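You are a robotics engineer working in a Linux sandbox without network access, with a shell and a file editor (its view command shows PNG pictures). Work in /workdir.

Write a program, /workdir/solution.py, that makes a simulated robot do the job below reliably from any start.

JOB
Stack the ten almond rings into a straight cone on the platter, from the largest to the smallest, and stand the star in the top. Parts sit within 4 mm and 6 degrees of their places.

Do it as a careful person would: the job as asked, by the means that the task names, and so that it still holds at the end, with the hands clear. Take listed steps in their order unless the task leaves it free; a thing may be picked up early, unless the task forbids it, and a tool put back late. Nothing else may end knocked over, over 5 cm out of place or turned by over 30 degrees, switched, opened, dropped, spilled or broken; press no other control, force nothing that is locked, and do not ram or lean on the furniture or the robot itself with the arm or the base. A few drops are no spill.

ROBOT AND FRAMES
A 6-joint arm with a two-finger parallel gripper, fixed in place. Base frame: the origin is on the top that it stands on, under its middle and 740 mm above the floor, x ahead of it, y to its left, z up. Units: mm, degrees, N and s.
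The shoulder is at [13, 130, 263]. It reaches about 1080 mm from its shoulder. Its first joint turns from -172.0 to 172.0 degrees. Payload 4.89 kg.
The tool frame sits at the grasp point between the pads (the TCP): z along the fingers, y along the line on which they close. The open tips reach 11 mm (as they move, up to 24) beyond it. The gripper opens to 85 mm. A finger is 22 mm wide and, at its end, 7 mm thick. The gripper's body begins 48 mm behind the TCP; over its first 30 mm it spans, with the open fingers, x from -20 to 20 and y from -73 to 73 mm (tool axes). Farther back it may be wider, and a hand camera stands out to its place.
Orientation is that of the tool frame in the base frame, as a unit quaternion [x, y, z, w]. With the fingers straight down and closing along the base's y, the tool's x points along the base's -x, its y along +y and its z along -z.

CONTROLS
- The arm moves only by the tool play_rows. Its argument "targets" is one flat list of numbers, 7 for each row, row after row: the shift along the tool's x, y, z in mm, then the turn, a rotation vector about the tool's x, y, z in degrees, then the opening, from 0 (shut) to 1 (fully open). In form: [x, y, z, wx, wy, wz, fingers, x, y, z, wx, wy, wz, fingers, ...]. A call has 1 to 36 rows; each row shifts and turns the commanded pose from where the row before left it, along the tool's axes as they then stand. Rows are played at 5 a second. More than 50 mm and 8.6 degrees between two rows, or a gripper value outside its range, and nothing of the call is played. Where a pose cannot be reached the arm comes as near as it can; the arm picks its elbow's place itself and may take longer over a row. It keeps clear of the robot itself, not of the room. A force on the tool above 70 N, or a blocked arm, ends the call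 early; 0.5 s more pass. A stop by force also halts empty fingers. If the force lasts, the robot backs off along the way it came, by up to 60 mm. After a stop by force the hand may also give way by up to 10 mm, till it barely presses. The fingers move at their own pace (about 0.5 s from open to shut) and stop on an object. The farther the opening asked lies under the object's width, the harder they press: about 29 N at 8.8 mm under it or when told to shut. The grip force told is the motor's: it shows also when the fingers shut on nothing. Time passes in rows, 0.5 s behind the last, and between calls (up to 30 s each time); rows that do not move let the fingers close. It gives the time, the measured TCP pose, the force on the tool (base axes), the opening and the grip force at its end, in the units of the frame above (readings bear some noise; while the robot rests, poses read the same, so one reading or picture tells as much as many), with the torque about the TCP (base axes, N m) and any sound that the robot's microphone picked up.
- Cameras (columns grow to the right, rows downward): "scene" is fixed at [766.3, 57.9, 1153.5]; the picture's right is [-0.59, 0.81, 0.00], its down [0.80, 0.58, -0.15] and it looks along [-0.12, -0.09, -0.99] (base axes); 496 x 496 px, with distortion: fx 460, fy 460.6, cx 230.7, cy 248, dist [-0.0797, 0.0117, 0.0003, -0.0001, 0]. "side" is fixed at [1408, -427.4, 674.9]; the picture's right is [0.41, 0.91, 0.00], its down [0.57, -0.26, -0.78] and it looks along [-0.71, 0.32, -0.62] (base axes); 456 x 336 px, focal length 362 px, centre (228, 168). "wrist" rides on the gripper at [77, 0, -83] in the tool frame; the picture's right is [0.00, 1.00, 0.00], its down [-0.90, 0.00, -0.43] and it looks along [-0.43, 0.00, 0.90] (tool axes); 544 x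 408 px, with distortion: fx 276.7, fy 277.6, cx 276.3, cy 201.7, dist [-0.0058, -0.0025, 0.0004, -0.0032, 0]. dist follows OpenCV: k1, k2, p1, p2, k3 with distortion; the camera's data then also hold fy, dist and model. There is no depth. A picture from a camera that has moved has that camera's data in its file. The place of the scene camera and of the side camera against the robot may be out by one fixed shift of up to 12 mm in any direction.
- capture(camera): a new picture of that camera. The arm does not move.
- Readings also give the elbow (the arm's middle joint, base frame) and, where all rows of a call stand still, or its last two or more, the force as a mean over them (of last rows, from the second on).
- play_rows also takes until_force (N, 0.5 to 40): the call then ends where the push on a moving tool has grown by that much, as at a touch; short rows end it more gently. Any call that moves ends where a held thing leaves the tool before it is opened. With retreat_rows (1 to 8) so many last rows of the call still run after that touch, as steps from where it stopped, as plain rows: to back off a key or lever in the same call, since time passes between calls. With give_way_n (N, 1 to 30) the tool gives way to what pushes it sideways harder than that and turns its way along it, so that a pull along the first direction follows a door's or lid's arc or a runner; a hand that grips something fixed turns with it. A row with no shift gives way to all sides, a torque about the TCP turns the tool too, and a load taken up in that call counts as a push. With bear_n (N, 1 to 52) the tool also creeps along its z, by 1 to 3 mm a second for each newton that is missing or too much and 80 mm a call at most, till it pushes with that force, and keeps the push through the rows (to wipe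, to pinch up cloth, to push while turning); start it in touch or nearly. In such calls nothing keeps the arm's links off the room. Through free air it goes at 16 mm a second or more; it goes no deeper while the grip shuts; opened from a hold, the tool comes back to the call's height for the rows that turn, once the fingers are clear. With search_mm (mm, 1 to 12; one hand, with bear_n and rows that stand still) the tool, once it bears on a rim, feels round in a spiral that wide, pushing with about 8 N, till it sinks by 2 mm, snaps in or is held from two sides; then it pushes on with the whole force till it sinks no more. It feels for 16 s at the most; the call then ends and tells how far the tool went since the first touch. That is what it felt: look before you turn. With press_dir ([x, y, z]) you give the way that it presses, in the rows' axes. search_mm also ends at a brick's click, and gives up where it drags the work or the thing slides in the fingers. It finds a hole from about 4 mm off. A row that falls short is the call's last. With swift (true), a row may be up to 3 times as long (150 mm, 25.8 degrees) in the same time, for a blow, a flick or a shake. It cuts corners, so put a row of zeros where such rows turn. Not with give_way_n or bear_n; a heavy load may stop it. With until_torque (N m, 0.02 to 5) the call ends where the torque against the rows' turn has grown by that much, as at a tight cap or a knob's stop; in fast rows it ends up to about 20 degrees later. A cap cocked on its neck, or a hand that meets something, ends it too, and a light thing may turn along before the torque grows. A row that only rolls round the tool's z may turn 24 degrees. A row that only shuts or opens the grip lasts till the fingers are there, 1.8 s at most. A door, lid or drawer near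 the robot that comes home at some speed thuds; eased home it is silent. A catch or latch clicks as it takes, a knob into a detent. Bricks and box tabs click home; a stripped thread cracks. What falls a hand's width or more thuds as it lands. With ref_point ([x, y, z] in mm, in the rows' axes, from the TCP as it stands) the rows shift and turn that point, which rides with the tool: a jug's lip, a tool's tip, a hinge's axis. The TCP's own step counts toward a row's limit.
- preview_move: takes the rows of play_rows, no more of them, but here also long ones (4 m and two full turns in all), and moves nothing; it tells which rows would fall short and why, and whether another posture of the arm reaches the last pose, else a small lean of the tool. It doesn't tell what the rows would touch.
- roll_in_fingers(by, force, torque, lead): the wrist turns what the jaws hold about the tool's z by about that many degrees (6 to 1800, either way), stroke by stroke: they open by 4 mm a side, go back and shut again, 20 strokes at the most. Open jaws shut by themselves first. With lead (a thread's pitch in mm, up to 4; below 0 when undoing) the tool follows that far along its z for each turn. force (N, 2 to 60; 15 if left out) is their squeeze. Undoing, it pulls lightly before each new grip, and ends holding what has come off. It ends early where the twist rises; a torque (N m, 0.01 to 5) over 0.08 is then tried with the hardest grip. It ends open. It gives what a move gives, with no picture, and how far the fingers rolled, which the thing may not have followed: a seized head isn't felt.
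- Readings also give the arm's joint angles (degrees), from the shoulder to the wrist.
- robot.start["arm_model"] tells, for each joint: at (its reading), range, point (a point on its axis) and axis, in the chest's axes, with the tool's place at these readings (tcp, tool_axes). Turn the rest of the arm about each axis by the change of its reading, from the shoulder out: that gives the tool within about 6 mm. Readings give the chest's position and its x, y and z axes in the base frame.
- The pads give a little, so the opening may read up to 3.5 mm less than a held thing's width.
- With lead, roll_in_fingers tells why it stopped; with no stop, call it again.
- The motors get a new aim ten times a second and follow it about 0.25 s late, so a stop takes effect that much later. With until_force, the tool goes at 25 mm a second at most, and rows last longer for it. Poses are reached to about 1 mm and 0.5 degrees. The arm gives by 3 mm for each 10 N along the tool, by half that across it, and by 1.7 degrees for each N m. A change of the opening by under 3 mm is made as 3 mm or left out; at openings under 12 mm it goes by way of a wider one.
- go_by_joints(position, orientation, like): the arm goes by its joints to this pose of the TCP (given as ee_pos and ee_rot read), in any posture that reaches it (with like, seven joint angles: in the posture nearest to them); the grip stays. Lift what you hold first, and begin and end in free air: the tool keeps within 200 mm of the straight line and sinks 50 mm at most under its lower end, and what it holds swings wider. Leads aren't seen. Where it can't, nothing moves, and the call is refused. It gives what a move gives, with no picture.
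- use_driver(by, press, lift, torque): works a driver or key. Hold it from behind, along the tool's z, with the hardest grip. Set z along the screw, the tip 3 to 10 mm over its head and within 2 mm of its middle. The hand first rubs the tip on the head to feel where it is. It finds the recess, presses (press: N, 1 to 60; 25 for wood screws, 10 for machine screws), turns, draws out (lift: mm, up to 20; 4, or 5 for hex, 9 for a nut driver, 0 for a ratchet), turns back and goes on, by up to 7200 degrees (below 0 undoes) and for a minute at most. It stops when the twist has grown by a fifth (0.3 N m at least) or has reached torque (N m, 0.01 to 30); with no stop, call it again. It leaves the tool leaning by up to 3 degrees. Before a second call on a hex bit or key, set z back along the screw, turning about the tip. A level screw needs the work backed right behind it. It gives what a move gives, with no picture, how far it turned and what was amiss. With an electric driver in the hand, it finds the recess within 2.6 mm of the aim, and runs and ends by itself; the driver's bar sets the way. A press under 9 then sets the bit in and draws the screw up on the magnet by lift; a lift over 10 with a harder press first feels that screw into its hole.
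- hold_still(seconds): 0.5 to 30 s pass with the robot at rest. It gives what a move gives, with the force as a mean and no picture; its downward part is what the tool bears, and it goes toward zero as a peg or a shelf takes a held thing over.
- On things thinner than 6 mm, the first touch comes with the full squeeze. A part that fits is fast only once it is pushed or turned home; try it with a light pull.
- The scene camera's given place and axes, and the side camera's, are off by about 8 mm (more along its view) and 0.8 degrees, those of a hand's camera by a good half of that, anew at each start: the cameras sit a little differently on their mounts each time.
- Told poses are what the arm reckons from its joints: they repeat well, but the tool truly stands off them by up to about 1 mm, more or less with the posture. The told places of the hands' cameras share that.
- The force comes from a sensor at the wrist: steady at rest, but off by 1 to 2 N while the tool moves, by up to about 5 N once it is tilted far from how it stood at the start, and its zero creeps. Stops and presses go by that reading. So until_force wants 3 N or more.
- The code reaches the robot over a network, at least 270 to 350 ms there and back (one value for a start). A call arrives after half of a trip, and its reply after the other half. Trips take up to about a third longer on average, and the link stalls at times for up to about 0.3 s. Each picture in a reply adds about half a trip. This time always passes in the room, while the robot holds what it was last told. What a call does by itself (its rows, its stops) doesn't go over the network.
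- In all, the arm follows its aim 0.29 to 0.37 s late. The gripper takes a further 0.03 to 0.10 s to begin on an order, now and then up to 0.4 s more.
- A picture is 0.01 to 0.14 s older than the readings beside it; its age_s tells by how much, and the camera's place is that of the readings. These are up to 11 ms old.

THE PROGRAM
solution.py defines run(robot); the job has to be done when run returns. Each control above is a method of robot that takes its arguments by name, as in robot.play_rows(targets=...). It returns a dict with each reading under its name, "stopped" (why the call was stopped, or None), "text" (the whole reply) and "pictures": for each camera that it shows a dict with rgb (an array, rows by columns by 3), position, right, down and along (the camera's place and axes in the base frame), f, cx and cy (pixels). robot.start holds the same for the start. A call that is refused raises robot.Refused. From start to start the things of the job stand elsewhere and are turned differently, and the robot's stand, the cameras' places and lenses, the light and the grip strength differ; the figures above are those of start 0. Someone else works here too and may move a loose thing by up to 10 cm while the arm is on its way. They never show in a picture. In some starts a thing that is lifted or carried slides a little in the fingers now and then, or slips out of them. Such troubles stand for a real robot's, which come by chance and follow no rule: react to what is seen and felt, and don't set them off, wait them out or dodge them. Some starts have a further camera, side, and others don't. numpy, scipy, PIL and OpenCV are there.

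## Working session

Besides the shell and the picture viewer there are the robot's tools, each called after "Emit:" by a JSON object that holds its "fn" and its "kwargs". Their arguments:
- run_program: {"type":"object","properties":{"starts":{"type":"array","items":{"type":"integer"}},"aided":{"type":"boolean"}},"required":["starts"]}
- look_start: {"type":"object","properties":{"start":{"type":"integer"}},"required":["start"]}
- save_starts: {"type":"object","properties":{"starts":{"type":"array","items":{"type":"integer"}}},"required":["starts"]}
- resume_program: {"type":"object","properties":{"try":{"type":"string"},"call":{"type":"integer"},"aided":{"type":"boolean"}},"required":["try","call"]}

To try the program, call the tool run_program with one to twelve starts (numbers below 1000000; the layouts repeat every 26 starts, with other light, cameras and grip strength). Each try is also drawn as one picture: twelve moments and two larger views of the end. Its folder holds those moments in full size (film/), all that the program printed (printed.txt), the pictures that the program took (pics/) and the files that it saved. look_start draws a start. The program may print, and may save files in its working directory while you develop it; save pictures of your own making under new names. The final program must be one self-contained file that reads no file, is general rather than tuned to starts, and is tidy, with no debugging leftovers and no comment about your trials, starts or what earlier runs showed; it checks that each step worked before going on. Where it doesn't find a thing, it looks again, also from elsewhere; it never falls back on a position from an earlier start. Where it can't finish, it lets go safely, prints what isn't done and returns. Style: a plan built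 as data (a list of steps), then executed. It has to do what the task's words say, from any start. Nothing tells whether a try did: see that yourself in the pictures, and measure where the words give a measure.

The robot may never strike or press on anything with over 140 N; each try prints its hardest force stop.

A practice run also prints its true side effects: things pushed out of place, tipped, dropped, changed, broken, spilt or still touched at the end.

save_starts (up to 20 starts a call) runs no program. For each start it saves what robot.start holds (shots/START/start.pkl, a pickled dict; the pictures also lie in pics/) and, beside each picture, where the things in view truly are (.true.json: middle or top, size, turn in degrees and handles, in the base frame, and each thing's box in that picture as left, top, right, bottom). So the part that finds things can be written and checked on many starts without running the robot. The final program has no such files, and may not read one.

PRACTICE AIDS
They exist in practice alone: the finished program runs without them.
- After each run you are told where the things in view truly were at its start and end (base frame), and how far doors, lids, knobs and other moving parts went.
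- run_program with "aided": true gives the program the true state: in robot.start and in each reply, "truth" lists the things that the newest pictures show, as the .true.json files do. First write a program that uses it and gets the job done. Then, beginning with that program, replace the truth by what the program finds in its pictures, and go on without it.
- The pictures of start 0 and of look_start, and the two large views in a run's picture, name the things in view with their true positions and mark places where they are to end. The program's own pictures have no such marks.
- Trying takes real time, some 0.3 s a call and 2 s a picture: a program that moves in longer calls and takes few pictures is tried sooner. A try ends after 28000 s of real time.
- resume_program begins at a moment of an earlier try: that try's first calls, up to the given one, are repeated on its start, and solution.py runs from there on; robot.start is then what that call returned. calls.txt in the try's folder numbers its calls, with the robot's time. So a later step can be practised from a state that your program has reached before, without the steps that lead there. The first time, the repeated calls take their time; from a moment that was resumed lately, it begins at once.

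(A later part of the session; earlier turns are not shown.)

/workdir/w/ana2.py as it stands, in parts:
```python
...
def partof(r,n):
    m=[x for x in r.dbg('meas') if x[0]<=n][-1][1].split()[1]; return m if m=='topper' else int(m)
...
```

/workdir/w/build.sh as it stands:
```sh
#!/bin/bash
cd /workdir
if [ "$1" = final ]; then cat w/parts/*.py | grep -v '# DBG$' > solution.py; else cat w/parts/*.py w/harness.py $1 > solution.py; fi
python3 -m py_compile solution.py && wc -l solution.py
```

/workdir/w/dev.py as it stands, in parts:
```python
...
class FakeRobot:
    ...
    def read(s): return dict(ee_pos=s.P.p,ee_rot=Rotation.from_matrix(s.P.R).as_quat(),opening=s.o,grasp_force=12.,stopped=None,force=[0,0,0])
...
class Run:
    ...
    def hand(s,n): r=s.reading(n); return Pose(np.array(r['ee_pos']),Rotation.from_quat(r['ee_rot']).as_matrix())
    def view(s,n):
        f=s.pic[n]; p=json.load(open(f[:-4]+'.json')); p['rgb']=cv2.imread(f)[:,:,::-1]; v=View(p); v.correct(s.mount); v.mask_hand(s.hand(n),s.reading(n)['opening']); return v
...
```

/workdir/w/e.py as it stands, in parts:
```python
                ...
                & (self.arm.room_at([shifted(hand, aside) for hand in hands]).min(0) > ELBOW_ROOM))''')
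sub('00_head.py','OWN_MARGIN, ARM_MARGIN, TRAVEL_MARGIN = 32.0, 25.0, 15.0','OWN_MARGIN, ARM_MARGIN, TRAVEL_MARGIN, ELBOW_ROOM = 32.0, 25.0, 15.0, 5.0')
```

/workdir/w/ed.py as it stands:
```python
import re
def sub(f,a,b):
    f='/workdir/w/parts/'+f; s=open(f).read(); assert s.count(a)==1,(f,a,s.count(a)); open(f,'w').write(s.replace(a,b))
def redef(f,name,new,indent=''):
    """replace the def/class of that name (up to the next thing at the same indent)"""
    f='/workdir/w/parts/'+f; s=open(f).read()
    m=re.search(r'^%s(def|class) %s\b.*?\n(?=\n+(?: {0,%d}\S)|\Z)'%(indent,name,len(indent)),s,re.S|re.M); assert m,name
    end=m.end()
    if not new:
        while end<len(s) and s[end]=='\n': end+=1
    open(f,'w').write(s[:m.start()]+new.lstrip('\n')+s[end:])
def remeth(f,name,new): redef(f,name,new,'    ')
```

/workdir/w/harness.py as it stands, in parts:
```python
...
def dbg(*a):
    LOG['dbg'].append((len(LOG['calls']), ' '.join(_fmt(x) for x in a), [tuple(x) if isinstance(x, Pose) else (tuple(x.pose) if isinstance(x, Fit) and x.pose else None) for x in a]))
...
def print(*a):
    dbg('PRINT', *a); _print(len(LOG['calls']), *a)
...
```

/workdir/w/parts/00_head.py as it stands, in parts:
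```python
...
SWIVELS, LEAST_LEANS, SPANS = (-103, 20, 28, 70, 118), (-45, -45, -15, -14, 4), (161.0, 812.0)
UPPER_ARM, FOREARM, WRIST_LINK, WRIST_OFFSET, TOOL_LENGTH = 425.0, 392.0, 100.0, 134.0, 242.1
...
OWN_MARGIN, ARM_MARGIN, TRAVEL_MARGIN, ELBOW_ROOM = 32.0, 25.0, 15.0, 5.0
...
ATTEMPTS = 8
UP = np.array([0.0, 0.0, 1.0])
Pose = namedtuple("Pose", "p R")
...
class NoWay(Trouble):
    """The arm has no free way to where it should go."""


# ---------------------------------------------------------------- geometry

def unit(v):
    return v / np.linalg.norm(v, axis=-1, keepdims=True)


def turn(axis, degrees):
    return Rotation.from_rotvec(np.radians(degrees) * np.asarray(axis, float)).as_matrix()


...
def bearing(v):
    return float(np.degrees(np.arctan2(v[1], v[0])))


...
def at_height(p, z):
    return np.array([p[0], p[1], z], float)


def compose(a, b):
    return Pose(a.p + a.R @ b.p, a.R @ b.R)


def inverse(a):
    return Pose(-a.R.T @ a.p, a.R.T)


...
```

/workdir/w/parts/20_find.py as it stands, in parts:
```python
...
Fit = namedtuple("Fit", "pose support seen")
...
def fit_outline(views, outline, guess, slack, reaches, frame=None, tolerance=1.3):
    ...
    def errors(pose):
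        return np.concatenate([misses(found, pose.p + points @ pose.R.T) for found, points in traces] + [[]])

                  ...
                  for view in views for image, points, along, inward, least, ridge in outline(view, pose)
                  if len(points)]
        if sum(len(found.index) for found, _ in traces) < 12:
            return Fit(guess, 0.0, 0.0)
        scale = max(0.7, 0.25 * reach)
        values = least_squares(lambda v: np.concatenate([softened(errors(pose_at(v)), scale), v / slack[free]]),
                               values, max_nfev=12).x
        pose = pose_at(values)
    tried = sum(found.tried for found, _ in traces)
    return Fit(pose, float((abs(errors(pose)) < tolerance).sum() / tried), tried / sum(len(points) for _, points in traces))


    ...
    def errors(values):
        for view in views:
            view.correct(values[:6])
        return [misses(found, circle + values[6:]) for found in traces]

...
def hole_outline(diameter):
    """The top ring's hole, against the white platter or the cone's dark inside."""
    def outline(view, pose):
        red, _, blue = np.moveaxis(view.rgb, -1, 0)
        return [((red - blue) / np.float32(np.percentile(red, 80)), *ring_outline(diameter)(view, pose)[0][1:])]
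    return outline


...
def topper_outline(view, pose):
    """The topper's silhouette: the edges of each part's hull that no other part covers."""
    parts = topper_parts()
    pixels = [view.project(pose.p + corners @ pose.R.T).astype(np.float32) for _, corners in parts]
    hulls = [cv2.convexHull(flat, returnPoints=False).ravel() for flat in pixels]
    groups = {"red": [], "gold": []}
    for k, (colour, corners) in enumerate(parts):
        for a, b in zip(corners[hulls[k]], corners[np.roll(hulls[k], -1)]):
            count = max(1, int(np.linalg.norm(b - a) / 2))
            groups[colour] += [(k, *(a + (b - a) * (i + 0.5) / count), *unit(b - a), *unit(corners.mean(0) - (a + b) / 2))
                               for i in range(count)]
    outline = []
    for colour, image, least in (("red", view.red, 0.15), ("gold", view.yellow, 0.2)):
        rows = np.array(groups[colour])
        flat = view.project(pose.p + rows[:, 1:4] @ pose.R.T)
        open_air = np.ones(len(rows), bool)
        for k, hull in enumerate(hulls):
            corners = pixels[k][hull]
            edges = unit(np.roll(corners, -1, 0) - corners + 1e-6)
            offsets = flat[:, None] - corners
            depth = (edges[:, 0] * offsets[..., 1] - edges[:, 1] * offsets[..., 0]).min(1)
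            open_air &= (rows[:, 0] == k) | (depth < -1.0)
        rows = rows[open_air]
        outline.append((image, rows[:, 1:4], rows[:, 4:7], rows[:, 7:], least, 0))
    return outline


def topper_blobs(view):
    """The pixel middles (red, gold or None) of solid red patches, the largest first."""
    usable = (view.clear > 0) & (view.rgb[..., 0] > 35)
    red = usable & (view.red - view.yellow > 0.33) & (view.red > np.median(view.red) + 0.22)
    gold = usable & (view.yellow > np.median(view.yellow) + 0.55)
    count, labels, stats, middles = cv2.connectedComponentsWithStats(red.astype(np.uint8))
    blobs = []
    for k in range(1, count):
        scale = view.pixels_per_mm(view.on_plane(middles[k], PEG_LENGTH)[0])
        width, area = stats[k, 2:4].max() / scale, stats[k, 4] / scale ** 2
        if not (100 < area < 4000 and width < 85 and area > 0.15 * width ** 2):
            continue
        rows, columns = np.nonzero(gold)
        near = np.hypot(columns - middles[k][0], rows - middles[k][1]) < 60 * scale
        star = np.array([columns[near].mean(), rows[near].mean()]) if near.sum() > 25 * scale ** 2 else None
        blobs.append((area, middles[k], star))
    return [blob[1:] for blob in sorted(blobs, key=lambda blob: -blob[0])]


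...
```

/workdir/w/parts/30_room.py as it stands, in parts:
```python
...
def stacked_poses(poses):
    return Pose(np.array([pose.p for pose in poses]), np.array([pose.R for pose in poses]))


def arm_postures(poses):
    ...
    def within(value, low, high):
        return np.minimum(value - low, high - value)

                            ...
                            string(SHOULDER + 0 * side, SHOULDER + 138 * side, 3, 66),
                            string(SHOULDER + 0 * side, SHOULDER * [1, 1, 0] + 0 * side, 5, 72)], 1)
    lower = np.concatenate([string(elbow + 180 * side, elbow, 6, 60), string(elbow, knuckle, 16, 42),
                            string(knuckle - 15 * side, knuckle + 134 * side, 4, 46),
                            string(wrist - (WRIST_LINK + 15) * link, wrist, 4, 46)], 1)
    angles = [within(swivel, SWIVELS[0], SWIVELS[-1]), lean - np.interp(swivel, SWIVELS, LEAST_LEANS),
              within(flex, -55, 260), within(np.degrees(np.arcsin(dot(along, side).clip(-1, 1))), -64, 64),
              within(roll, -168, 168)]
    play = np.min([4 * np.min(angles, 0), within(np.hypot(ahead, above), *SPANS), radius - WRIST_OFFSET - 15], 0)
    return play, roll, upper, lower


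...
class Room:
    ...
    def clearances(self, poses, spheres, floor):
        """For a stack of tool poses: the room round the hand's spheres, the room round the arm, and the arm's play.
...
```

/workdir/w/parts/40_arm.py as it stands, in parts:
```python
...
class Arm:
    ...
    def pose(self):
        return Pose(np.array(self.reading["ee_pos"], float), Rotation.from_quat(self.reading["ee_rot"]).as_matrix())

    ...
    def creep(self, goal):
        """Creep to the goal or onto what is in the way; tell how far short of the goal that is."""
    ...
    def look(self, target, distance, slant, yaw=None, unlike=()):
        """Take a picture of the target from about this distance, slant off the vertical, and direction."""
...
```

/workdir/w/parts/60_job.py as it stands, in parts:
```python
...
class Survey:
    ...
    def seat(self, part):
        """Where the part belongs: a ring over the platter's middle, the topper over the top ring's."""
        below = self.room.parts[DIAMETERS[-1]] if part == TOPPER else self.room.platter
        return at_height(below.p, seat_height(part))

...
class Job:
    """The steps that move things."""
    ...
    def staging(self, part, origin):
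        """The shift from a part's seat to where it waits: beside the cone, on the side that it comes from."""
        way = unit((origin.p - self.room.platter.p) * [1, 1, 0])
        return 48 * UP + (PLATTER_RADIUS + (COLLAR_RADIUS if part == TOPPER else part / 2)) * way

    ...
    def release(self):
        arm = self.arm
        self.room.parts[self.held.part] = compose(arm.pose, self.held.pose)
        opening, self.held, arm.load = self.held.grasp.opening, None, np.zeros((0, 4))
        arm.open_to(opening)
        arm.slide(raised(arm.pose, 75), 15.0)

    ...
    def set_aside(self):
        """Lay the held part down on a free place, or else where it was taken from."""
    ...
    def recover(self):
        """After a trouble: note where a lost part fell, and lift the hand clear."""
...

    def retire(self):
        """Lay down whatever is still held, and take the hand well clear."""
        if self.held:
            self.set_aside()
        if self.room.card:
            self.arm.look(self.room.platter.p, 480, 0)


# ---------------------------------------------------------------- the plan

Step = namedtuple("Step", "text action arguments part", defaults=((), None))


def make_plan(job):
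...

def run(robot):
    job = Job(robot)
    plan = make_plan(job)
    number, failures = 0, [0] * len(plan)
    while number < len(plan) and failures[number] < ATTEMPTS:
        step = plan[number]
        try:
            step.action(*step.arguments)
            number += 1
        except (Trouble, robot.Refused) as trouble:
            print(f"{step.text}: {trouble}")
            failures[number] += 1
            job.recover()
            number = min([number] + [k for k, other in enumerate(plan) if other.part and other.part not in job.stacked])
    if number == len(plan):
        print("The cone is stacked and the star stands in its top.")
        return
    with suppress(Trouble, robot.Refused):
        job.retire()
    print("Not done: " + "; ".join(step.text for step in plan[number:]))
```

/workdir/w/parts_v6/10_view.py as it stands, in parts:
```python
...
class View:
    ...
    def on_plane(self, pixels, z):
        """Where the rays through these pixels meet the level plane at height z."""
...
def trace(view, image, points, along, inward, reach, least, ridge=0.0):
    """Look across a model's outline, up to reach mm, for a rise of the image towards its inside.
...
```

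View /workdir/w/o.png

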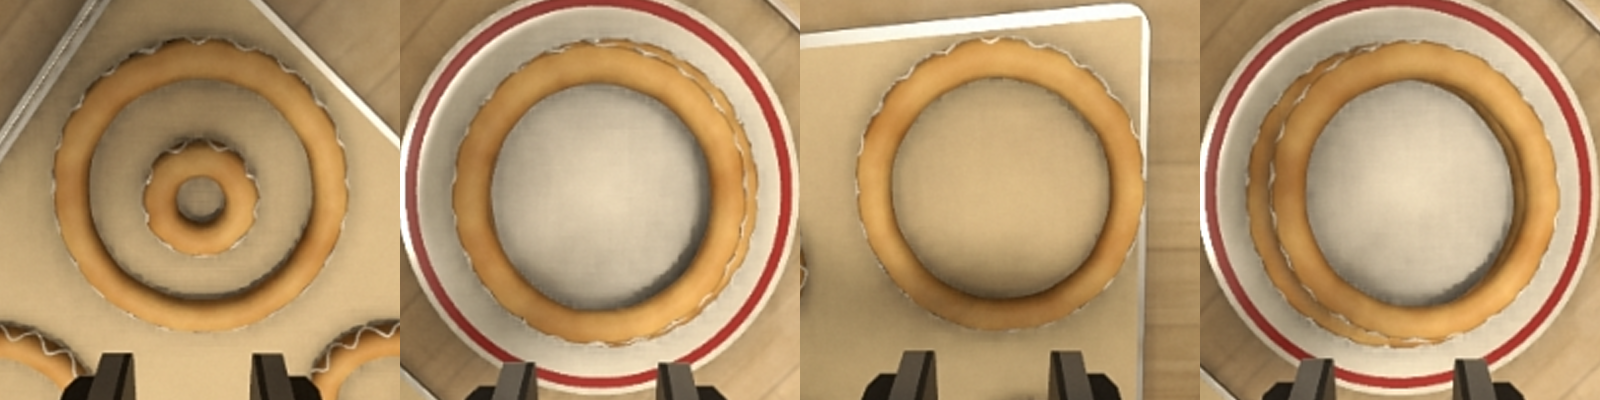

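```bash
cd /workdir/w && cat > t73.py <<'E'
exec(open('/workdir/w/ana2.py').read().split("if __name__")[0])
def oval(v,D,P,close):
    im,pts,al,inw,least,_=hole_outline(D)(v,P)[0]
    t=trace(v,im,P.p+pts,al,inw,4,least); W=v.on_plane(t.pixels,P.p[2]-1.3)-P.p
    M=pts[t.index]; a=np.arctan2(W[:,1],W[:,0])-np.radians(close); rr=np.hypot(W[:,0],W[:,1])
    A=np.column_stack([np.ones_like(a),np.cos(a),np.sin(a),np.cos(2*a),np.sin(2*a)])
    x=least_squares(lambda x:A@x-rr,np.r_[rr.mean(),0,0,0,0],loss='cauchy',f_scale=.4).x
    return 2*x[0]-(D-30),4*x[3]
res={}
for name in sys.argv[1:]:
    r=Run(name)
    for c in r.dbg('check'):
        n=c[0]; D=partof(r,n)
        if D=='topper': continue
        g=[y for y in r.dbg('grip') if y[0]<n][-1]; dn=[y for y in r.dbg('down') if y[0]<n][-1]; m=[y for y in r.dbg('flatring') if y[0]<n][-1]
        try:
            b=oval(r.view(m[0]),D,Pose(m[2][1][0],np.eye(3)),bearing(r.hand(g[0]).R[:,1])); a=oval(r.view(n),D,Pose(c[2][1][0],np.eye(3)),bearing(r.hand(dn[0]).R[:,1]))
        except KeyError: continue
        res.setdefault(D,[]).append((*b,*a,float(g[1].split()[-1])))
for D,v in res.items(): print(D,len(v),'dia err, oval(close-across) before/after, F:',np.median(v,0))
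E
python3 t73.py 109 112 114 123 124 113 121 128
```

```text
Traceback (most recent call last):
  File "/workdir/w/t73.py", line 15, in <module>
    g=[y for y in r.dbg('grip') if y[0]<n][-1]; dn=[y for y in r.dbg('down') if y[0]<n][-1]; m=[y for y in r.dbg('flatring') if y[0]<n][-1]
                                                                                               ~~~~~~~~~~~~~~~~~~~~~~~~~~~~~~~~~~~~~~~~^^^^
IndexError: list index out of range
```

```bash
cd /workdir/w && python3 t73.py ../runs/030_start{109,112,114,123,124} ../runs/029_start{113,121,128}
```

```text
Traceback (most recent call last):
  File "/workdir/w/t73.py", line 15, in <module>
    g=[y for y in r.dbg('grip') if y[0]<n][-1]; dn=[y for y in r.dbg('down') if y[0]<n][-1]; m=[y for y in r.dbg('flatring') if y[0]<n][-1]
                                                                                               ~~~~~~~~~~~~~~~~~~~~~~~~~~~~~~~~~~~~~~~~^^^^
IndexError: list index out of range
```

```bash
cd /workdir/w && grep -c flatring ../runs/030_start{109,112,114,123,124}/dbg.txt ../runs/029_start{113,121,128}/dbg.txt; python3 t73.py ../runs/030_start{109,112,114,123,124}
```

```text
../runs/030_start109/dbg.txt:11
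../runs/030_start112/dbg.txt:10
../runs/030_start114/dbg.txt:10
../runs/030_start123/dbg.txt:10
../runs/030_start124/dbg.txt:10
../runs/029_start113/dbg.txt:0
../runs/029_start121/dbg.txt:0
../runs/029_start128/dbg.txt:0
142 5 dia err, oval(close-across) before/after, F: [ 0.3  -0.42 -0.1  -0.24 10.1 ]
132 5 dia err, oval(close-across) before/after, F: [ 0.29  0.4  -0.64  0.43 11.1 ]
122 5 dia err, oval(close-across) before/after, F: [ 0.06  1.1  -0.79  0.04 11.5 ]
112 5 dia err, oval(close-across) before/after, F: [-0.04  0.73 -0.63  0.05 11.  ]
102 5 dia err, oval(close-across) before/after, F: [ 0.12 -0.8  -0.59  0.04 11.3 ]
92 5 dia err, oval(close-across) before/after, F: [ 0.24  0.7  -0.45  0.14 11.7 ]
82 5 dia err, oval(close-across) before/after, F: [ 0.38  0.87 -0.48  0.37 11.7 ]
72 5 dia err, oval(close-across) before/after, F: [ 0.52 -0.07 -0.31  0.1  11.2 ]
62 5 dia err, oval(close-across) before/after, F: [ 0.41  0.7  -0.36 -0.04 11.4 ]
52 5 dia err, oval(close-across) before/after, F: [ 0.43  0.62 -0.24  0.28 14.  ]
```

```bash
cd /workdir/w && cp -r parts parts_v7 && ./build.sh final && awk 'length>120 {print FILENAME":"FNR": "length": "$0}' parts/*.py | grep -v '# DBG$'; python3 - <<'E'
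import ast,re,collections
src=open('/workdir/solution.py').read(); T=ast.parse(src)
names=collections.Counter(re.findall(r'[A-Za-z_]\w*',src))
print('once:',[n.id for n in ast.walk(T) if isinstance(n,ast.Name) and isinstance(n.ctx,ast.Store) and names[n.id]<2]+[n.name for n in ast.walk(T) if isinstance(n,(ast.FunctionDef,ast.ClassDef)) and names[n.name]<2]+[a.name for n in ast.walk(T) if isinstance(n,(ast.Import,ast.ImportFrom)) for a in n.names if names[a.name.split('.')[-1]]<2])
for f in ast.walk(T):
    if isinstance(f,ast.FunctionDef):
        st={n.id for n in ast.walk(f) if isinstance(n,ast.Name) and isinstance(n.ctx,ast.Store)}|{a.arg for a in f.args.args}
        ld={n.id for n in ast.walk(f) if isinstance(n,ast.Name) and isinstance(n.ctx,ast.Load)}
        u={x for x in st-ld if not x.startswith('_') and x!='self'}
        if u: print(f.name,u)
print('attrs once:',[a for a in {n.attr for n in ast.walk(T) if isinstance(n,ast.Attribute) and isinstance(n.ctx,ast.Store)} if not any(isinstance(n,ast.Attribute) and n.attr==a and isinstance(n.ctx,ast.Load) for n in ast.walk(T))])
E
python3 -m pyflakes /workdir/solution.py 2>&1 | head; python3 -m pycodestyle --max-line-length=120 /workdir/solution.py 2>&1 | head
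```

```text
1626 solution.py
parts/20_find.py:43: 124:     return Fit(pose, float((abs(errors(pose)) < tolerance).sum() / tried), tried / sum(len(points) for _, points in traces))
parts/20_find.py:323: 122:             groups[colour] += [(k, *(a + (b - a) * (i + 0.5) / count), *unit(b - a), *unit(corners.mean(0) - (a + b) / 2))
parts/30_room.py:57: 123:     bend = np.arccos(np.clip((ahead ** 2 + above ** 2 - UPPER_ARM ** 2 - FOREARM ** 2) / (2 * UPPER_ARM * FOREARM), -1, 1))
parts/40_arm.py:116: 122:         return self.room.clearances(stacked_poses(poses), spheres, self.room.floor) - [[TRAVEL_MARGIN], [ARM_MARGIN], [0]]
parts/60_job.py:238: 124:         hands = [compose(Pose(self.survey.seat(held.part), turn(UP, yaw)), inverse(held.pose)) for yaw in range(0, 360, 15)]
once: ['labels', 'numpy']
topper_blobs {'labels'}
attrs once: []
python3.13: No module named pyflakes
python3.13: No module named pycodestyle
```

```bash
cd /workdir/w && python3 - <<'E'
exec(open('ed.py').read())
sub('20_find.py',"""    tried = sum(found.tried for found, _ in traces)
    return Fit(pose, float((abs(errors(pose)) < tolerance).sum() / tried), tried / sum(len(points) for _, points in traces))
""","""    tried, total = sum(found.tried for found, _ in traces), sum(len(points) for _, points in traces)
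    return Fit(pose, float((abs(errors(pose)) < tolerance).sum() / tried), tried / total)
""")
sub('20_find.py',"""            count = max(1, int(np.linalg.norm(b - a) / 2))
            groups[colour] += [(k, *(a + (b - a) * (i + 0.5) / count), *unit(b - a), *unit(corners.mean(0) - (a + b) / 2))
                               for i in range(count)]
""","""            count, inward = max(1, int(np.linalg.norm(b - a) / 2)), unit(corners.mean(0) - (a + b) / 2)
            groups[colour] += [(k, *(a + (b - a) * (i + 0.5) / count), *unit(b - a), *inward) for i in range(count)]
""")
sub('20_find.py',"count, labels, stats, middles =","count, _, stats, middles =")
sub('30_room.py',"""    bend = np.arccos(np.clip((ahead ** 2 + above ** 2 - UPPER_ARM ** 2 - FOREARM ** 2) / (2 * UPPER_ARM * FOREARM), -1, 1))
""","""    span = np.hypot(ahead, above)
    bend = np.arccos(np.clip((span ** 2 - UPPER_ARM ** 2 - FOREARM ** 2) / (2 * UPPER_ARM * FOREARM), -1, 1))
""")
sub('30_room.py',"within(np.hypot(ahead, above), *SPANS)","within(span, *SPANS)")
sub('40_arm.py',"""        return self.room.clearances(stacked_poses(poses), spheres, self.room.floor) - [[TRAVEL_MARGIN], [ARM_MARGIN], [0]]
""","""        margins = np.array([[TRAVEL_MARGIN], [ARM_MARGIN], [0]])
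        return self.room.clearances(stacked_poses(poses), spheres, self.room.floor) - margins
""")
sub('60_job.py',"""        hands = [compose(Pose(self.survey.seat(held.part), turn(UP, yaw)), inverse(held.pose)) for yaw in range(0, 360, 15)]
        aside = self.staging(held.part, held.origin)
""","""        seat, aside = self.survey.seat(held.part), self.staging(held.part, held.origin)
        hands = [compose(Pose(seat, turn(UP, yaw)), inverse(held.pose)) for yaw in range(0, 360, 15)]
""")
remeth('60_job.py','retire','''
    def retire(self):
        """Lay down whatever is still held, at a pinch straight below, and take the hand well clear."""
        if self.held:
            with suppress(Trouble):
                self.set_aside()
        if self.held:
            self.arm.creep(Pose(at_height(self.arm.pose.p, 0), self.arm.pose.R))
            self.release()
        if self.room.card:
            self.arm.look(self.room.platter.p, 480, 0)
''')
redef('60_job.py','run','''
def run(robot):
    """Work through the plan; after a setback, go on from the first part that is not on the cone."""
    job = Job(robot)
    plan = make_plan(job)
    setbacks = (Trouble, robot.Refused, *BAD_FITS)
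    number, failures = 0, [0] * len(plan)
    while number < len(plan) and failures[number] < ATTEMPTS:
        step = plan[number]
        try:
            step.action(*step.arguments)
            number += 1
        except setbacks as trouble:
            print(f"{step.text}: {trouble}")
            isinstance(trouble, BAD_FITS) and print(_tb.format_exc()[-900:])  # DBG
            failures[number] += 1
            job.recover()
            number = min([number] + [k for k, other in enumerate(plan) if other.part and other.part not in job.stacked])
    if number == len(plan):
        print("The cone is stacked and the star stands in its top.")
        return
    with suppress(*setbacks):
        job.retire()
    print("Not done: " + "; ".join(step.text for step in plan[number:]))
''')
sub('00_head.py','''    """The arm has no free way to where it should go."""

''','''    """The arm has no free way to where it should go."""


BAD_FITS = (ArithmeticError, LookupError, ValueError, cv2.error)

''')
E
sed -n 58,76p parts/00_head.py; tail -32 parts/60_job.py; ./build.sh && python3 ksim.py 0 12 2>&1 | tail
```

```text
Pose = namedtuple("Pose", "p R")


class Trouble(Exception):
    """A step did not go as it should."""


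class NoWay(Trouble):
    """The arm has no free way to where it should go."""


BAD_FITS = (ArithmeticError, LookupError, ValueError, cv2.error)


# ---------------------------------------------------------------- geometry

def unit(v):
    return v / np.linalg.norm(v, axis=-1, keepdims=True)
        if part == TOPPER:
            plan.append(Step("stand the star in the top", job.crown, (part,), part))
        else:
            plan.append(Step(f"stack the {part} mm ring", job.stack, (part,), part))
        if part in CONE_CHECKS:
            plan.append(Step("check that the cone is straight", job.check_cone))
    return plan + [Step("take the hand clear", job.retire)]


def run(robot):
    """Work through the plan; after a setback, go on from the first part that is not on the cone."""
    job = Job(robot)
    plan = make_plan(job)
    setbacks = (Trouble, robot.Refused, *BAD_FITS)
    number, failures = 0, [0] * len(plan)
    while number < len(plan) and failures[number] < ATTEMPTS:
        step = plan[number]
        try:
            step.action(*step.arguments)
            number += 1
        except setbacks as trouble:
            print(f"{step.text}: {trouble}")
            isinstance(trouble, BAD_FITS) and print(_tb.format_exc()[-900:])  # DBG
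            failures[number] += 1
            job.recover()
            number = min([number] + [k for k, other in enumerate(plan) if other.part and other.part not in job.stacked])
    if number == len(plan):
        print("The cone is stacked and the star stands in its top.")
        return
    with suppress(*setbacks):
        job.retire()
    print("Not done: " + "; ".join(step.text for step in plan[number:]))
1688 solution.py
0 c-50>-20 c150>-20 c30>+40 132/15 72a/15 52a/20 rows 1051 5s
12 c150>-20 c30>+20 fetch [ 336. -230.   20.] toppera/40 rows 1136 7s
```

```bash
cd /workdir/w && python3 - <<'E'
exec(open('ed.py').read())
sub('60_job.py',"""            number = min([number] + [k for k, other in enumerate(plan) if other.part and other.part not in job.stacked])
""","""            undone = [k for k, other in enumerate(plan) if other.part and other.part not in job.stacked]
            number = min([number] + undone)
""")
E
awk 'length>120 {print FILENAME":"FNR": "length}' parts/*.py; ./build.sh
```

```text
1689 solution.py
```

Emit:
{"fn": "run_program", "kwargs": {"starts": [312,313,314,315,316,317,318,319,320,321,322,323]}}

```text
start 312: the program ran to its end; ended at 578 s after 296 calls; force stops 0; side effects: none; picture: runs/031_start312/film.png
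truly, at the start (base frame, mm): red rimmed platter middle [534.0, -135.0, 7.0], turned 142.0 degrees; almond ring middle [760.0, -407.0, 10.0], turned 135.0 degrees; almond ring middle [257.0, 80.0, 10.0], turned 174.0 degrees; almond ring middle [477.0, 95.0, 10.0], turned -149.0 degrees; almond ring middle [642.0, -303.0, 10.0], turned -114.0 degrees; almond ring middle [369.0, -30.0, 10.0], turned -75.0 degrees; almond ring middle [793.0, -117.0, 10.0], turned 167.0 degrees; almond ring middle [366.0, 174.0, 10.0], turned -1.0 degrees; almond ring middle [970.0, -298.0, 10.0], turned 92.0 degrees; almond ring middle [760.0, -407.0, 10.0], turned 71.0 degrees; almond ring middle [257.0, 80.0, 10.0], turned 110.0 degrees; star topper middle [470.0, 237.0, 33.0], turned 132.0 degrees; leaflet middle [368.0, -348.0, 133.0], turned 133.0 degrees; lined cookie sheet middle [764.0, -304.0, 7.0], turned 135.0 degrees
truly, at the end (base frame, mm): red rimmed platter middle [534.0, -135.0, 7.0], turned 142.0 degrees; almond ring middle [533.0, -135.0, 14.0], turned 149.0 degrees; almond ring middle [534.0, -136.0, 27.0], turned -142.0 degrees; almond ring middle [534.0, -135.0, 40.0], turned -164.0 degrees; almond ring middle [534.0, -135.0, 53.0], turned -115.0 degrees; almond ring middle [533.0, -137.0, 66.0], turned -103.0 degrees; almond ring middle [534.0, -135.0, 79.0], turned -164.0 degrees; almond ring middle [533.0, -136.0, 92.0], turned -76.0 degrees; almond ring middle [535.0, -137.0, 105.0], turned 75.0 degrees; almond ring middle [534.0, -135.0, 118.0], turned 72.0 degrees; almond ring middle [534.0, -135.0, 131.0], turned 141.0 degrees; star topper middle [535.0, -135.0, 159.0], turned 90.0 degrees; leaflet middle [368.0, -348.0, 133.0], turned 133.0 degrees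; lined cookie sheet middle [361.0, 86.0, 7.0], turned 137.0 degrees
296 The cone is stacked and the star stands in its top.

start 313: the program ran to its end; ended at 570 s after 308 calls; force stops 0; side effects: none; picture: runs/031_start313/film.png
truly, at the start (base frame, mm): red rimmed platter middle [647.0, -32.0, 7.0], turned 135.0 degrees; almond ring middle [866.0, -301.0, 10.0], turned 135.0 degrees; almond ring middle [377.0, 189.0, 10.0], turned 172.0 degrees; almond ring middle [615.0, 184.0, 10.0], turned -50.0 degrees; almond ring middle [768.0, -170.0, 10.0], turned 22.0 degrees; almond ring middle [504.0, 77.0, 10.0], turned 55.0 degrees; almond ring middle [918.0, -28.0, 10.0], turned -8.0 degrees; almond ring middle [490.0, 278.0, 10.0], turned -3.0 degrees; almond ring middle [1078.0, -201.0, 10.0], turned 126.0 degrees; almond ring middle [866.0, -301.0, 10.0], turned 71.0 degrees; almond ring middle [377.0, 189.0, 10.0], turned 108.0 degrees; star topper middle [383.0, 413.0, 13.0], turned -143.0 degrees; lined cookie sheet middle [481.0, 191.0, 7.0], turned 135.0 degrees; leaflet middle [438.0, -187.0, 133.0], turned 134.0 degrees
truly, at the end (base frame, mm): red rimmed platter middle [647.0, -32.0, 7.0], turned 135.0 degrees; almond ring middle [647.0, -32.0, 14.0], turned 149.0 degrees; almond ring middle [647.0, -33.0, 27.0], turned -159.0 degrees; almond ring middle [648.0, -32.0, 40.0], turned -80.0 degrees; almond ring middle [647.0, -32.0, 53.0], turned 21.0 degrees; almond ring middle [647.0, -32.0, 66.0], turned 25.0 degrees; almond ring middle [647.0, -32.0, 79.0], turned 22.0 degrees; almond ring middle [647.0, -31.0, 92.0], turned -64.0 degrees; almond ring middle [647.0, -32.0, 105.0], turned 139.0 degrees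; almond ring middle [647.0, -31.0, 118.0], turned 86.0 degrees; almond ring middle [647.0, -32.0, 131.0], turned 138.0 degrees; star topper middle [647.0, -31.0, 159.0], turned -48.0 degrees; leaflet middle [438.0, -187.0, 133.0], turned 134.0 degrees
308 The cone is stacked and the star stands in its top.

start 314: the program ran to its end; ended at 531 s after 285 calls; force stops 0; side effects: none; picture: runs/031_start314/film.png
truly, at the start (base frame, mm): red rimmed platter middle [544.0, 2.0, 7.0], turned 135.0 degrees; almond ring middle [733.0, -290.0, 10.0], turned 134.0 degrees; almond ring middle [258.0, 223.0, 10.0], turned 169.0 degrees; almond ring middle [479.0, 217.0, 10.0], turned -154.0 degrees; almond ring middle [673.0, -129.0, 10.0], turned -69.0 degrees; almond ring middle [360.0, 103.0, 10.0], turned -80.0 degrees; almond ring middle [788.0, -41.0, 10.0], turned 38.0 degrees; almond ring middle [376.0, 306.0, 10.0], turned -6.0 degrees; almond ring middle [871.0, -128.0, 10.0], turned 34.0 degrees; almond ring middle [733.0, -290.0, 10.0], turned 70.0 degrees; almond ring middle [258.0, 223.0, 10.0], turned 105.0 degrees; star topper middle [281.0, 447.0, 13.0], turned -137.0 degrees; lined cookie sheet middle [362.0, 220.0, 7.0], turned 132.0 degrees
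truly, at the end (base frame, mm): red rimmed platter middle [544.0, 2.0, 7.0], turned 135.0 degrees; almond ring middle [544.0, 3.0, 14.0], turned 148.0 degrees; almond ring middle [544.0, 3.0, 27.0], turned -161.0 degrees; almond ring middle [544.0, 2.0, 40.0], turned -169.0 degrees; almond ring middle [544.0, 2.0, 53.0], turned -70.0 degrees; almond ring middle [543.0, 2.0, 66.0], turned -126.0 degrees; almond ring middle [544.0, 3.0, 79.0], turned 38.0 degrees; almond ring middle [544.0, 3.0, 92.0], turned -52.0 degrees; almond ring middle [544.0, 3.0, 105.0], turned 1.0 degrees; almond ring middle [544.0, 3.0, 118.0], turned 39.0 degrees; almond ring middle [544.0, 4.0, 131.0], turned 102.0 degrees; star topper middle [543.0, 4.0, 159.0], turned 180.0 degrees; leaflet middle [350.0, -187.0, 133.0], turned 135.0 degrees; lined cookie sheet middle [362.0, 220.0, 7.0], turned 132.0 degrees
285 The cone is stacked and the star stands in its top.

start 315: the program ran to its end; ended at 553 s after 284 calls; force stops 0; side effects: none; picture: runs/031_start315/film.png
truly, at the start (base frame, mm): red rimmed platter middle [526.0, -8.0, 7.0], turned 40.0 degrees; almond ring middle [760.0, -265.0, 10.0], turned 135.0 degrees; almond ring middle [257.0, 209.0, 10.0], turned 175.0 degrees; almond ring middle [477.0, 227.0, 10.0], turned -148.0 degrees; almond ring middle [642.0, -161.0, 10.0], turned -114.0 degrees; almond ring middle [370.0, 101.0, 10.0], turned -74.0 degrees; almond ring middle [795.0, -61.0, 10.0], turned 169.0 degrees; almond ring middle [365.0, 304.0, 10.0], turned 0.0 degrees; almond ring middle [943.0, -99.0, 9.0], turned 104.0 degrees; almond ring middle [760.0, -265.0, 10.0], turned 71.0 degrees; almond ring middle [257.0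, 209.0, 10.0], turned 111.0 degrees; star topper middle [390.0, 453.0, 33.0], turned -45.0 degrees; lined cookie sheet middle [360.0, 217.0, 7.0], turned 138.0 degrees
truly, at the end (base frame, mm): red rimmed platter middle [526.0, -8.0, 7.0], turned 40.0 degrees; almond ring middle [528.0, -9.0, 14.0], turned 150.0 degrees; almond ring middle [526.0, -8.0, 27.0], turned -154.0 degrees; almond ring middle [527.0, -9.0, 40.0], turned -177.0 degrees; almond ring middle [528.0, -8.0, 53.0], turned -98.0 degrees; almond ring middle [527.0, -8.0, 66.0], turned -119.0 degrees; almond ring middle [526.0, -9.0, 79.0], turned -176.0 degrees; almond ring middle [527.0, -8.0, 92.0], turned -46.0 degrees; almond ring middle [527.0, -8.0, 105.0], turned 89.0 degrees; almond ring middle [528.0, -8.0, 118.0], turned 27.0 degrees; almond ring middle [526.0, -8.0, 131.0], turned 113.0 degrees; star topper middle [526.0, -8.0, 159.0], turned -106.0 degrees; leaflet middle [384.0, -222.0, 133.0], turned 136.0 degrees; lined cookie sheet middle [360.0, 217.0, 7.0], turned 138.0 degrees
284 The cone is stacked and the star stands in its top.

start 316: the program ran to its end; ended at 571 s after 302 calls; force stops 0; side effects: none; picture: runs/031_start316/film.png
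truly, at the start (base frame, mm): red rimmed platter middle [402.0, -374.0, 7.0], turned 2.0 degrees; almond ring middle [400.0, -725.0, 10.0], turned 90.0 degrees; almond ring middle [391.0, -29.0, 10.0], turned 132.0 degrees; almond ring middle [564.0, -167.0, 10.0], turned 169.0 degrees; almond ring middle [390.0, -568.0, 10.0], turned -159.0 degrees; almond ring middle [400.0, -186.0, 10.0], turned -117.0 degrees; almond ring middle [605.0, -589.0, 10.0], turned 105.0 degrees; almond ring middle [535.0, -34.0, 10.0], turned -43.0 degrees; almond ring middle [550.0, -817.0, 9.0], turned 41.0 degrees; almond ring middle [536.0, -695.0, 10.0], turned -177.0 degrees; almond ring middle [391.0, -29.0, 10.0], turned 68.0 degrees; star topper middle [587.0, 58.0, 37.0], turned -150.0 degrees; lined cookie sheet middle [472.0, -95.0, 7.0], turned 95.0 degrees; leaflet middle [164.0, -356.0, 133.0], turned 87.0 degrees
truly, at the end (base frame, mm): red rimmed platter middle [402.0, -374.0, 7.0], turned 2.0 degrees; almond ring middle [403.0, -373.0, 14.0], turned 105.0 degrees; almond ring middle [402.0, -375.0, 27.0], turned 102.0 degrees; almond ring middle [402.0, -374.0, 40.0], turned 123.0 degrees; almond ring middle [402.0, -375.0, 53.0], turned -145.0 degrees; almond ring middle [403.0, -373.0, 66.0], turned -133.0 degrees; almond ring middle [402.0, -375.0, 79.0], turned 91.0 degrees; almond ring middle [402.0, -374.0, 92.0], turned -88.0 degrees; almond ring middle [403.0, -375.0, 105.0], turned 55.0 degrees; almond ring middle [402.0, -373.0, 118.0], turned -176.0 degrees; almond ring middle [402.0, -373.0, 131.0], turned 129.0 degrees; star topper middle [402.0, -373.0, 159.0], turned 150.0 degrees; leaflet middle [164.0, -356.0, 133.0], turned 87.0 degrees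; lined cookie sheet middle [472.0, -95.0, 7.0], turned 95.0 degrees
34 stack the 142 mm ring: it has been moved
302 The cone is stacked and the star stands in its top.

start 317: the program ran to its end; ended at 661 s after 339 calls; force stops 0; side effects: none; picture: runs/031_start317/film.png
truly, at the start (base frame, mm): red rimmed platter middle [506.0, -103.0, 7.0], turned 135.0 degrees; almond ring middle [725.0, -371.0, 10.0], turned 135.0 degrees; almond ring middle [227.0, 104.0, 10.0], turned 175.0 degrees; almond ring middle [447.0, 120.0, 10.0], turned -148.0 degrees; almond ring middle [607.0, -267.0, 10.0], turned -114.0 degrees; almond ring middle [340.0, -6.0, 10.0], turned -74.0 degrees; almond ring middle [769.0, -87.0, 10.0], turned -61.0 degrees; almond ring middle [336.0, 198.0, 10.0], turned 0.0 degrees; almond ring middle [909.0, -242.0, 10.0], turned -155.0 degrees; almond ring middle [725.0, -371.0, 10.0], turned 71.0 degrees; almond ring middle [227.0, 104.0, 10.0], turned 111.0 degrees; star topper middle [422.0, 278.0, 33.0], turned 115.0 degrees; lined cookie sheet middle [728.0, -269.0, 7.0], turned 135.0 degrees; leaflet middle [318.0, -292.0, 133.0], turned 134.0 degrees
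truly, at the end (base frame, mm): red rimmed platter middle [506.0, -103.0, 7.0], turned 135.0 degrees; almond ring middle [507.0, -103.0, 14.0], turned 152.0 degrees; almond ring middle [505.0, -104.0, 27.0], turned 117.0 degrees; almond ring middle [505.0, -103.0, 40.0], turned -164.0 degrees; almond ring middle [507.0, -102.0, 53.0], turned -115.0 degrees; almond ring middle [505.0, -103.0, 66.0], turned -119.0 degrees; almond ring middle [506.0, -103.0, 79.0], turned -32.0 degrees; almond ring middle [506.0, -103.0, 92.0], turned -77.0 degrees; almond ring middle [506.0, -103.0, 105.0], turned -171.0 degrees; almond ring middle [506.0, -102.0, 118.0], turned 39.0 degrees; almond ring middle [506.0, -103.0, 131.0], turned 113.0 degrees; star topper middle [505.0, -102.0, 159.0], turned 60.0 degrees; leaflet middle [318.0, -292.0, 133.0], turned 134.0 degrees; lined cookie sheet middle [331.0, 111.0, 7.0], turned 138.0 degrees
70 stack the 132 mm ring: it has swung in the fingers
339 The cone is stacked and the star stands in its top.

start 318: the program ran to its end; ended at 644 s after 326 calls; force stops 0; side effects: none; picture: runs/031_start318/film.png
truly, at the start (base frame, mm): red rimmed platter middle [506.0, -32.0, 7.0], turned 135.0 degrees; almond ring middle [732.0, -290.0, 10.0], turned 133.0 degrees; almond ring middle [212.0, 168.0, 10.0], turned 171.0 degrees; almond ring middle [433.0, 169.0, 10.0], turned -152.0 degrees; almond ring middle [617.0, -183.0, 10.0], turned -116.0 degrees; almond ring middle [333.0, 27.0, 10.0], turned 131.0 degrees; almond ring middle [753.0, -42.0, 10.0], turned -70.0 degrees; almond ring middle [327.0, 255.0, 10.0], turned -4.0 degrees; almond ring middle [925.0, -221.0, 10.0], turned 157.0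 degrees; almond ring middle [732.0, -290.0, 10.0], turned 69.0 degrees; almond ring middle [212.0, 168.0, 10.0], turned 107.0 degrees; star topper middle [259.0, 421.0, 13.0], turned -125.0 degrees; leaflet middle [315.0, -223.0, 133.0], turned 135.0 degrees; sweet bun middle [36.0, -542.0, 286.0]; chocolate cookie middle [60.0, -547.0, 119.0], turned 129.0 degrees; cherry cookie middle [-8.0, -488.0, 119.0], turned 147.0 degrees
truly, at the end (base frame, mm): red rimmed platter middle [506.0, -32.0, 7.0], turned 135.0 degrees; almond ring middle [506.0, -32.0, 14.0], turned 148.0 degrees; almond ring middle [506.0, -32.0, 27.0], turned 114.0 degrees; almond ring middle [506.0, -32.0, 40.0], turned -167.0 degrees; almond ring middle [507.0, -32.0, 53.0], turned -116.0 degrees; almond ring middle [507.0, -32.0, 66.0], turned 87.0 degrees; almond ring middle [506.0, -32.0, 79.0], turned -56.0 degrees; almond ring middle [505.0, -31.0, 92.0], turned -49.0 degrees; almond ring middle [506.0, -32.0, 105.0], turned 124.0 degrees; almond ring middle [506.0, -32.0, 118.0], turned 39.0 degrees; almond ring middle [506.0, -31.0, 131.0], turned 110.0 degrees; star topper middle [505.0, -32.0, 159.0], turned 148.0 degrees; leaflet middle [315.0, -223.0, 133.0], turned 135.0 degrees; lined cookie sheet middle [316.0, 168.0, 7.0], turned 134.0 degrees
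68 stack the 132 mm ring: it has swung in the fingers
326 The cone is stacked and the star stands in its top.

start 319: the program ran to its end; ended at 577 s after 302 calls; force stops 0; side effects: none; picture: runs/031_start319/film.png
truly, at the start (base frame, mm): red rimmed platter middle [506.0, -32.0, 7.0], turned 135.0 degrees; almond ring middle [716.0, -310.0, 10.0], turned 135.0 degrees; almond ring middle [238.0, 192.0, 10.0], turned 172.0 degrees; almond ring middle [458.0, 196.0, 10.0], turned -151.0 degrees; almond ring middle [621.0, -166.0, 10.0], turned 125.0 degrees; almond ring middle [344.0, 77.0, 10.0], turned -77.0 degrees; almond ring middle [770.0, -59.0, 10.0], turned 86.0 degrees; almond ring middle [351.0, 280.0, 10.0], turned -3.0 degrees; almond ring middle [877.0, -152.0, 10.0], turned -139.0 degrees; almond ring middle [716.0, -310.0, 10.0], turned 71.0 degrees; almond ring middle [238.0, 192.0, 10.0], turned 108.0 degrees; star topper middle [296.0, 376.0, 33.0], turned 156.0 degrees; leaflet middle [325.0, -212.0, 133.0], turned 135.0 degrees; sweet bun middle [36.0, -542.0, 286.0]; chocolate cookie middle [60.0, -547.0, 119.0], turned 129.0 degrees
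truly, at the end (base frame, mm): red rimmed platter middle [506.0, -32.0, 7.0], turned 135.0 degrees; almond ring middle [507.0, -32.0, 14.0], turned 150.0 degrees; almond ring middle [506.0, -32.0, 27.0], turned 52.0 degrees; almond ring middle [505.0, -32.0, 40.0], turned 164.0 degrees; almond ring middle [506.0, -32.0, 53.0], turned 141.0 degrees; almond ring middle [506.0, -32.0, 66.0], turned -92.0 degrees; almond ring middle [506.0, -32.0, 79.0], turned 73.0 degrees; almond ring middle [507.0, -32.0, 92.0], turned -48.0 degrees; almond ring middle [507.0, -32.0, 105.0], turned -138.0 degrees; almond ring middle [507.0, -33.0, 118.0], turned 86.0 degrees; almond ring middle [507.0, -33.0, 131.0], turned 64.0 degrees; star topper middle [507.0, -32.0, 159.0], turned -165.0 degrees; leaflet middle [325.0, -212.0, 133.0], turned 135.0 degrees; lined cookie sheet middle [342.0, 193.0, 7.0], turned 135.0 degrees
302 The cone is stacked and the star stands in its top.

start 320: the program ran to its end; ended at 516 s after 282 calls; force stops 0; side effects: none; picture: runs/031_start320/film.png
truly, at the start (base frame, mm): red rimmed platter middle [576.0, -103.0, 7.0], turned 135.0 degrees; almond ring middle [795.0, -371.0, 10.0], turned 135.0 degrees; almond ring middle [287.0, 95.0, 10.0], turned 175.0 degrees; almond ring middle [507.0, 113.0, 10.0], turned -148.0 degrees; almond ring middle [677.0, -267.0, 10.0], turned -114.0 degrees; almond ring middle [406.0, -29.0, 10.0], turned 33.0 degrees; almond ring middle [782.0, -178.0, 10.0], turned -143.0 degrees; almond ring middle [395.0, 190.0, 10.0], turned 0.0 degrees; almond ring middle [950.0, -240.0, 10.0], turned 54.0 degrees; almond ring middle [795.0, -371.0, 10.0], turned 71.0 degrees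; almond ring middle [287.0, 95.0, 10.0], turned 111.0 degrees; star topper middle [428.0, 349.0, 33.0], turned -76.0 degrees; lined cookie sheet middle [391.0, 103.0, 7.0], turned 138.0 degrees; leaflet middle [386.0, -293.0, 133.0], turned 135.0 degrees
truly, at the end (base frame, mm): red rimmed platter middle [576.0, -103.0, 7.0], turned 135.0 degrees; almond ring middle [577.0, -104.0, 14.0], turned 151.0 degrees; almond ring middle [577.0, -102.0, 27.0], turned 100.0 degrees; almond ring middle [576.0, -103.0, 40.0], turned -178.0 degrees; almond ring middle [577.0, -104.0, 53.0], turned -98.0 degrees; almond ring middle [576.0, -102.0, 66.0], turned 35.0 degrees; almond ring middle [576.0, -104.0, 79.0], turned -173.0 degrees; almond ring middle [576.0, -104.0, 92.0], turned -27.0 degrees; almond ring middle [576.0, -104.0, 105.0], turned 55.0 degrees; almond ring middle [576.0, -104.0, 118.0], turned 85.0 degrees; almond ring middle [578.0, -103.0, 131.0], turned 154.0 degrees; star topper middle [578.0, -103.0, 159.0], turned -135.0 degrees; leaflet middle [386.0, -293.0, 133.0], turned 135.0 degrees; lined cookie sheet middle [391.0, 103.0, 7.0], turned 138.0 degrees
282 The cone is stacked and the star stands in its top.

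start 321: the program ran to its end; ended at 532 s after 286 calls; force stops 0; side effects: none; picture: runs/031_start321/film.png
truly, at the start (base frame, mm): red rimmed platter middle [605.0, -11.0, 7.0], turned 45.0 degrees; almond ring middle [336.0, -230.0, 10.0], turned 45.0 degrees; almond ring middle [819.0, 263.0, 10.0], turned 81.0 degrees; almond ring middle [822.0, 42.0, 10.0], turned 118.0 degrees; almond ring middle [440.0, -112.0, 10.0], turned 156.0 degrees; almond ring middle [703.0, 157.0, 10.0], turned -168.0 degrees; almond ring middle [506.0, -323.0, 10.0], turned -140.0 degrees; almond ring middle [907.0, 149.0, 10.0], turned -94.0 degrees; almond ring middle [458.0, -441.0, 10.0], turned -16.0 degrees; almond ring middle [336.0, -230.0, 10.0], turned -19.0 degrees; almond ring middle [819.0, 263.0, 10.0], turned 17.0 degrees; star topper middle [989.0, 220.0, 33.0], turned 133.0 degrees; lined cookie sheet middle [438.0, -233.0, 7.0], turned 45.0 degrees; leaflet middle [468.0, 220.0, 133.0], turned 43.0 degrees
truly, at the end (base frame, mm): red rimmed platter middle [605.0, -11.0, 7.0], turned 45.0 degrees; almond ring middle [604.0, -10.0, 14.0], turned 59.0 degrees; almond ring middle [604.0, -9.0, 27.0], turned 67.0 degrees; almond ring middle [605.0, -11.0, 40.0], turned 119.0 degrees; almond ring middle [605.0, -10.0, 53.0], turned 140.0 degrees; almond ring middle [604.0, -12.0, 66.0], turned 178.0 degrees; almond ring middle [605.0, -9.0, 79.0], turned 116.0 degrees; almond ring middle [605.0, -9.0, 92.0], turned -109.0 degrees; almond ring middle [605.0, -9.0, 105.0], turned -121.0 degrees; almond ring middle [605.0, -9.0, 118.0], turned -31.0 degrees; almond ring middle [607.0, -10.0, 131.0], turned 17.0 degrees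; star topper middle [606.0, -10.0, 159.0], turned 119.0 degrees; leaflet middle [468.0, 220.0, 133.0], turned 43.0 degrees; lined cookie sheet middle [438.0, -233.0, 7.0], turned 45.0 degrees
286 The cone is stacked and the star stands in its top.

start 322: the program ran to its end; ended at 799 s after 419 calls; force stops 0; side effects: none; picture: runs/031_start322/film.png
truly, at the start (base frame, mm): red rimmed platter middle [571.0, -32.0, 7.0], turned 136.0 degrees; almond ring middle [800.0, -301.0, 10.0], turned 135.0 degrees; almond ring middle [315.0, 205.0, 10.0], turned 169.0 degrees; almond ring middle [592.0, 226.0, 10.0], turned 49.0 degrees; almond ring middle [698.0, -166.0, 10.0], turned -58.0 degrees; almond ring middle [417.0, 85.0, 10.0], turned -80.0 degrees; almond ring middle [861.0, -73.0, 10.0], turned 110.0 degrees; almond ring middle [433.0, 288.0, 10.0], turned -6.0 degrees; almond ring middle [998.0, -184.0, 10.0], turned -83.0 degrees; almond ring middle [800.0, -301.0, 10.0], turned 71.0 degrees; almond ring middle [315.0, 205.0, 10.0], turned 105.0 degrees; star topper middle [356.0, 441.0, 13.0], turned 40.0 degrees; leaflet middle [373.0, -165.0, 133.0], turned 134.0 degrees; lined cookie sheet middle [419.0, 201.0, 7.0], turned 132.0 degrees
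truly, at the end (base frame, mm): red rimmed platter middle [571.0, -32.0, 7.0], turned 136.0 degrees; almond ring middle [572.0, -31.0, 14.0], turned 152.0 degrees; almond ring middle [571.0, -32.0, 27.0], turned -176.0 degrees; almond ring middle [572.0, -32.0, 40.0], turned 19.0 degrees; almond ring middle [571.0, -33.0, 53.0], turned -104.0 degrees; almond ring middle [571.0, -32.0, 66.0], turned 178.0 degrees; almond ring middle [571.0, -32.0, 79.0], turned 95.0 degrees; almond ring middle [571.0, -32.0, 92.0], turned -51.0 degrees; almond ring middle [572.0, -33.0, 105.0], turned -82.0 degrees; almond ring middle [571.0, -32.0, 118.0], turned 87.0 degrees; almond ring middle [572.0, -32.0, 131.0], turned 135.0 degrees; star topper middle [572.0, -32.0, 159.0], turned 151.0 degrees; leaflet middle [373.0, -165.0, 133.0], turned 134.0 degrees
93 stack the 112 mm ring: it has been moved
151 stack the 102 mm ring: stopped in row 7: the held thing left the tool; the commanded pose is now the measured one
200 stack the 102 mm ring: the 112 mm ring had left its place
419 The cone is stacked and the star stands in its top.

start 323: the program ran to its end; ended at 737 s after 380 calls; force stops 0; side effects: none; picture: runs/031_start323/film.png
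truly, at the start (base frame, mm): red rimmed platter middle [541.0, -138.0, 7.0], turned 135.0 degrees; almond ring middle [763.0, -397.0, 10.0], turned 134.0 degrees; almond ring middle [269.0, 88.0, 10.0], turned 168.0 degrees; almond ring middle [490.0, 78.0, 10.0], turned -155.0 degrees; almond ring middle [648.0, -291.0, 10.0], turned -115.0 degrees; almond ring middle [368.0, -34.0, 10.0], turned -81.0 degrees; almond ring middle [842.0, -239.0, 10.0], turned -57.0 degrees; almond ring middle [388.0, 169.0, 10.0], turned -7.0 degrees; almond ring middle [926.0, -324.0, 10.0], turned 174.0 degrees; almond ring middle [763.0, -397.0, 10.0], turned 70.0 degrees; almond ring middle [269.0, 88.0, 10.0], turned 104.0 degrees; star topper middle [344.0, 358.0, 13.0], turned -137.0 degrees; lined cookie sheet middle [373.0, 83.0, 7.0], turned 131.0 degrees
truly, at the end (base frame, mm): red rimmed platter middle [541.0, -138.0, 7.0], turned 135.0 degrees; almond ring middle [541.0, -138.0, 14.0], turned 149.0 degrees; almond ring middle [540.0, -138.0, 27.0], turned -171.0 degrees; almond ring middle [542.0, -138.0, 40.0], turned 176.0 degrees; almond ring middle [541.0, -139.0, 53.0], turned -115.0 degrees; almond ring middle [541.0, -139.0, 66.0], turned -111.0 degrees; almond ring middle [540.0, -139.0, 79.0], turned -56.0 degrees; almond ring middle [540.0, -137.0, 92.0], turned -37.0 degrees; almond ring middle [540.0, -138.0, 105.0], turned 146.0 degrees; almond ring middle [541.0, -138.0, 118.0], turned 39.0 degrees; almond ring middle [540.0, -139.0, 131.0], turned 104.0 degrees; star topper middle [541.0, -139.0, 159.0], turned 132.0 degrees; leaflet middle [357.0, -341.0, 133.0], turned 132.0 degrees; lined cookie sheet middle [373.0, 83.0, 7.0], turned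 131.0 degrees
74 stack the 132 mm ring: it has swung in the fingers
294 stack the 52 mm ring: stopped in row 3: the held thing left the tool; the commanded pose is now the measured one
380 The cone is stacked and the star stands in its top.
```

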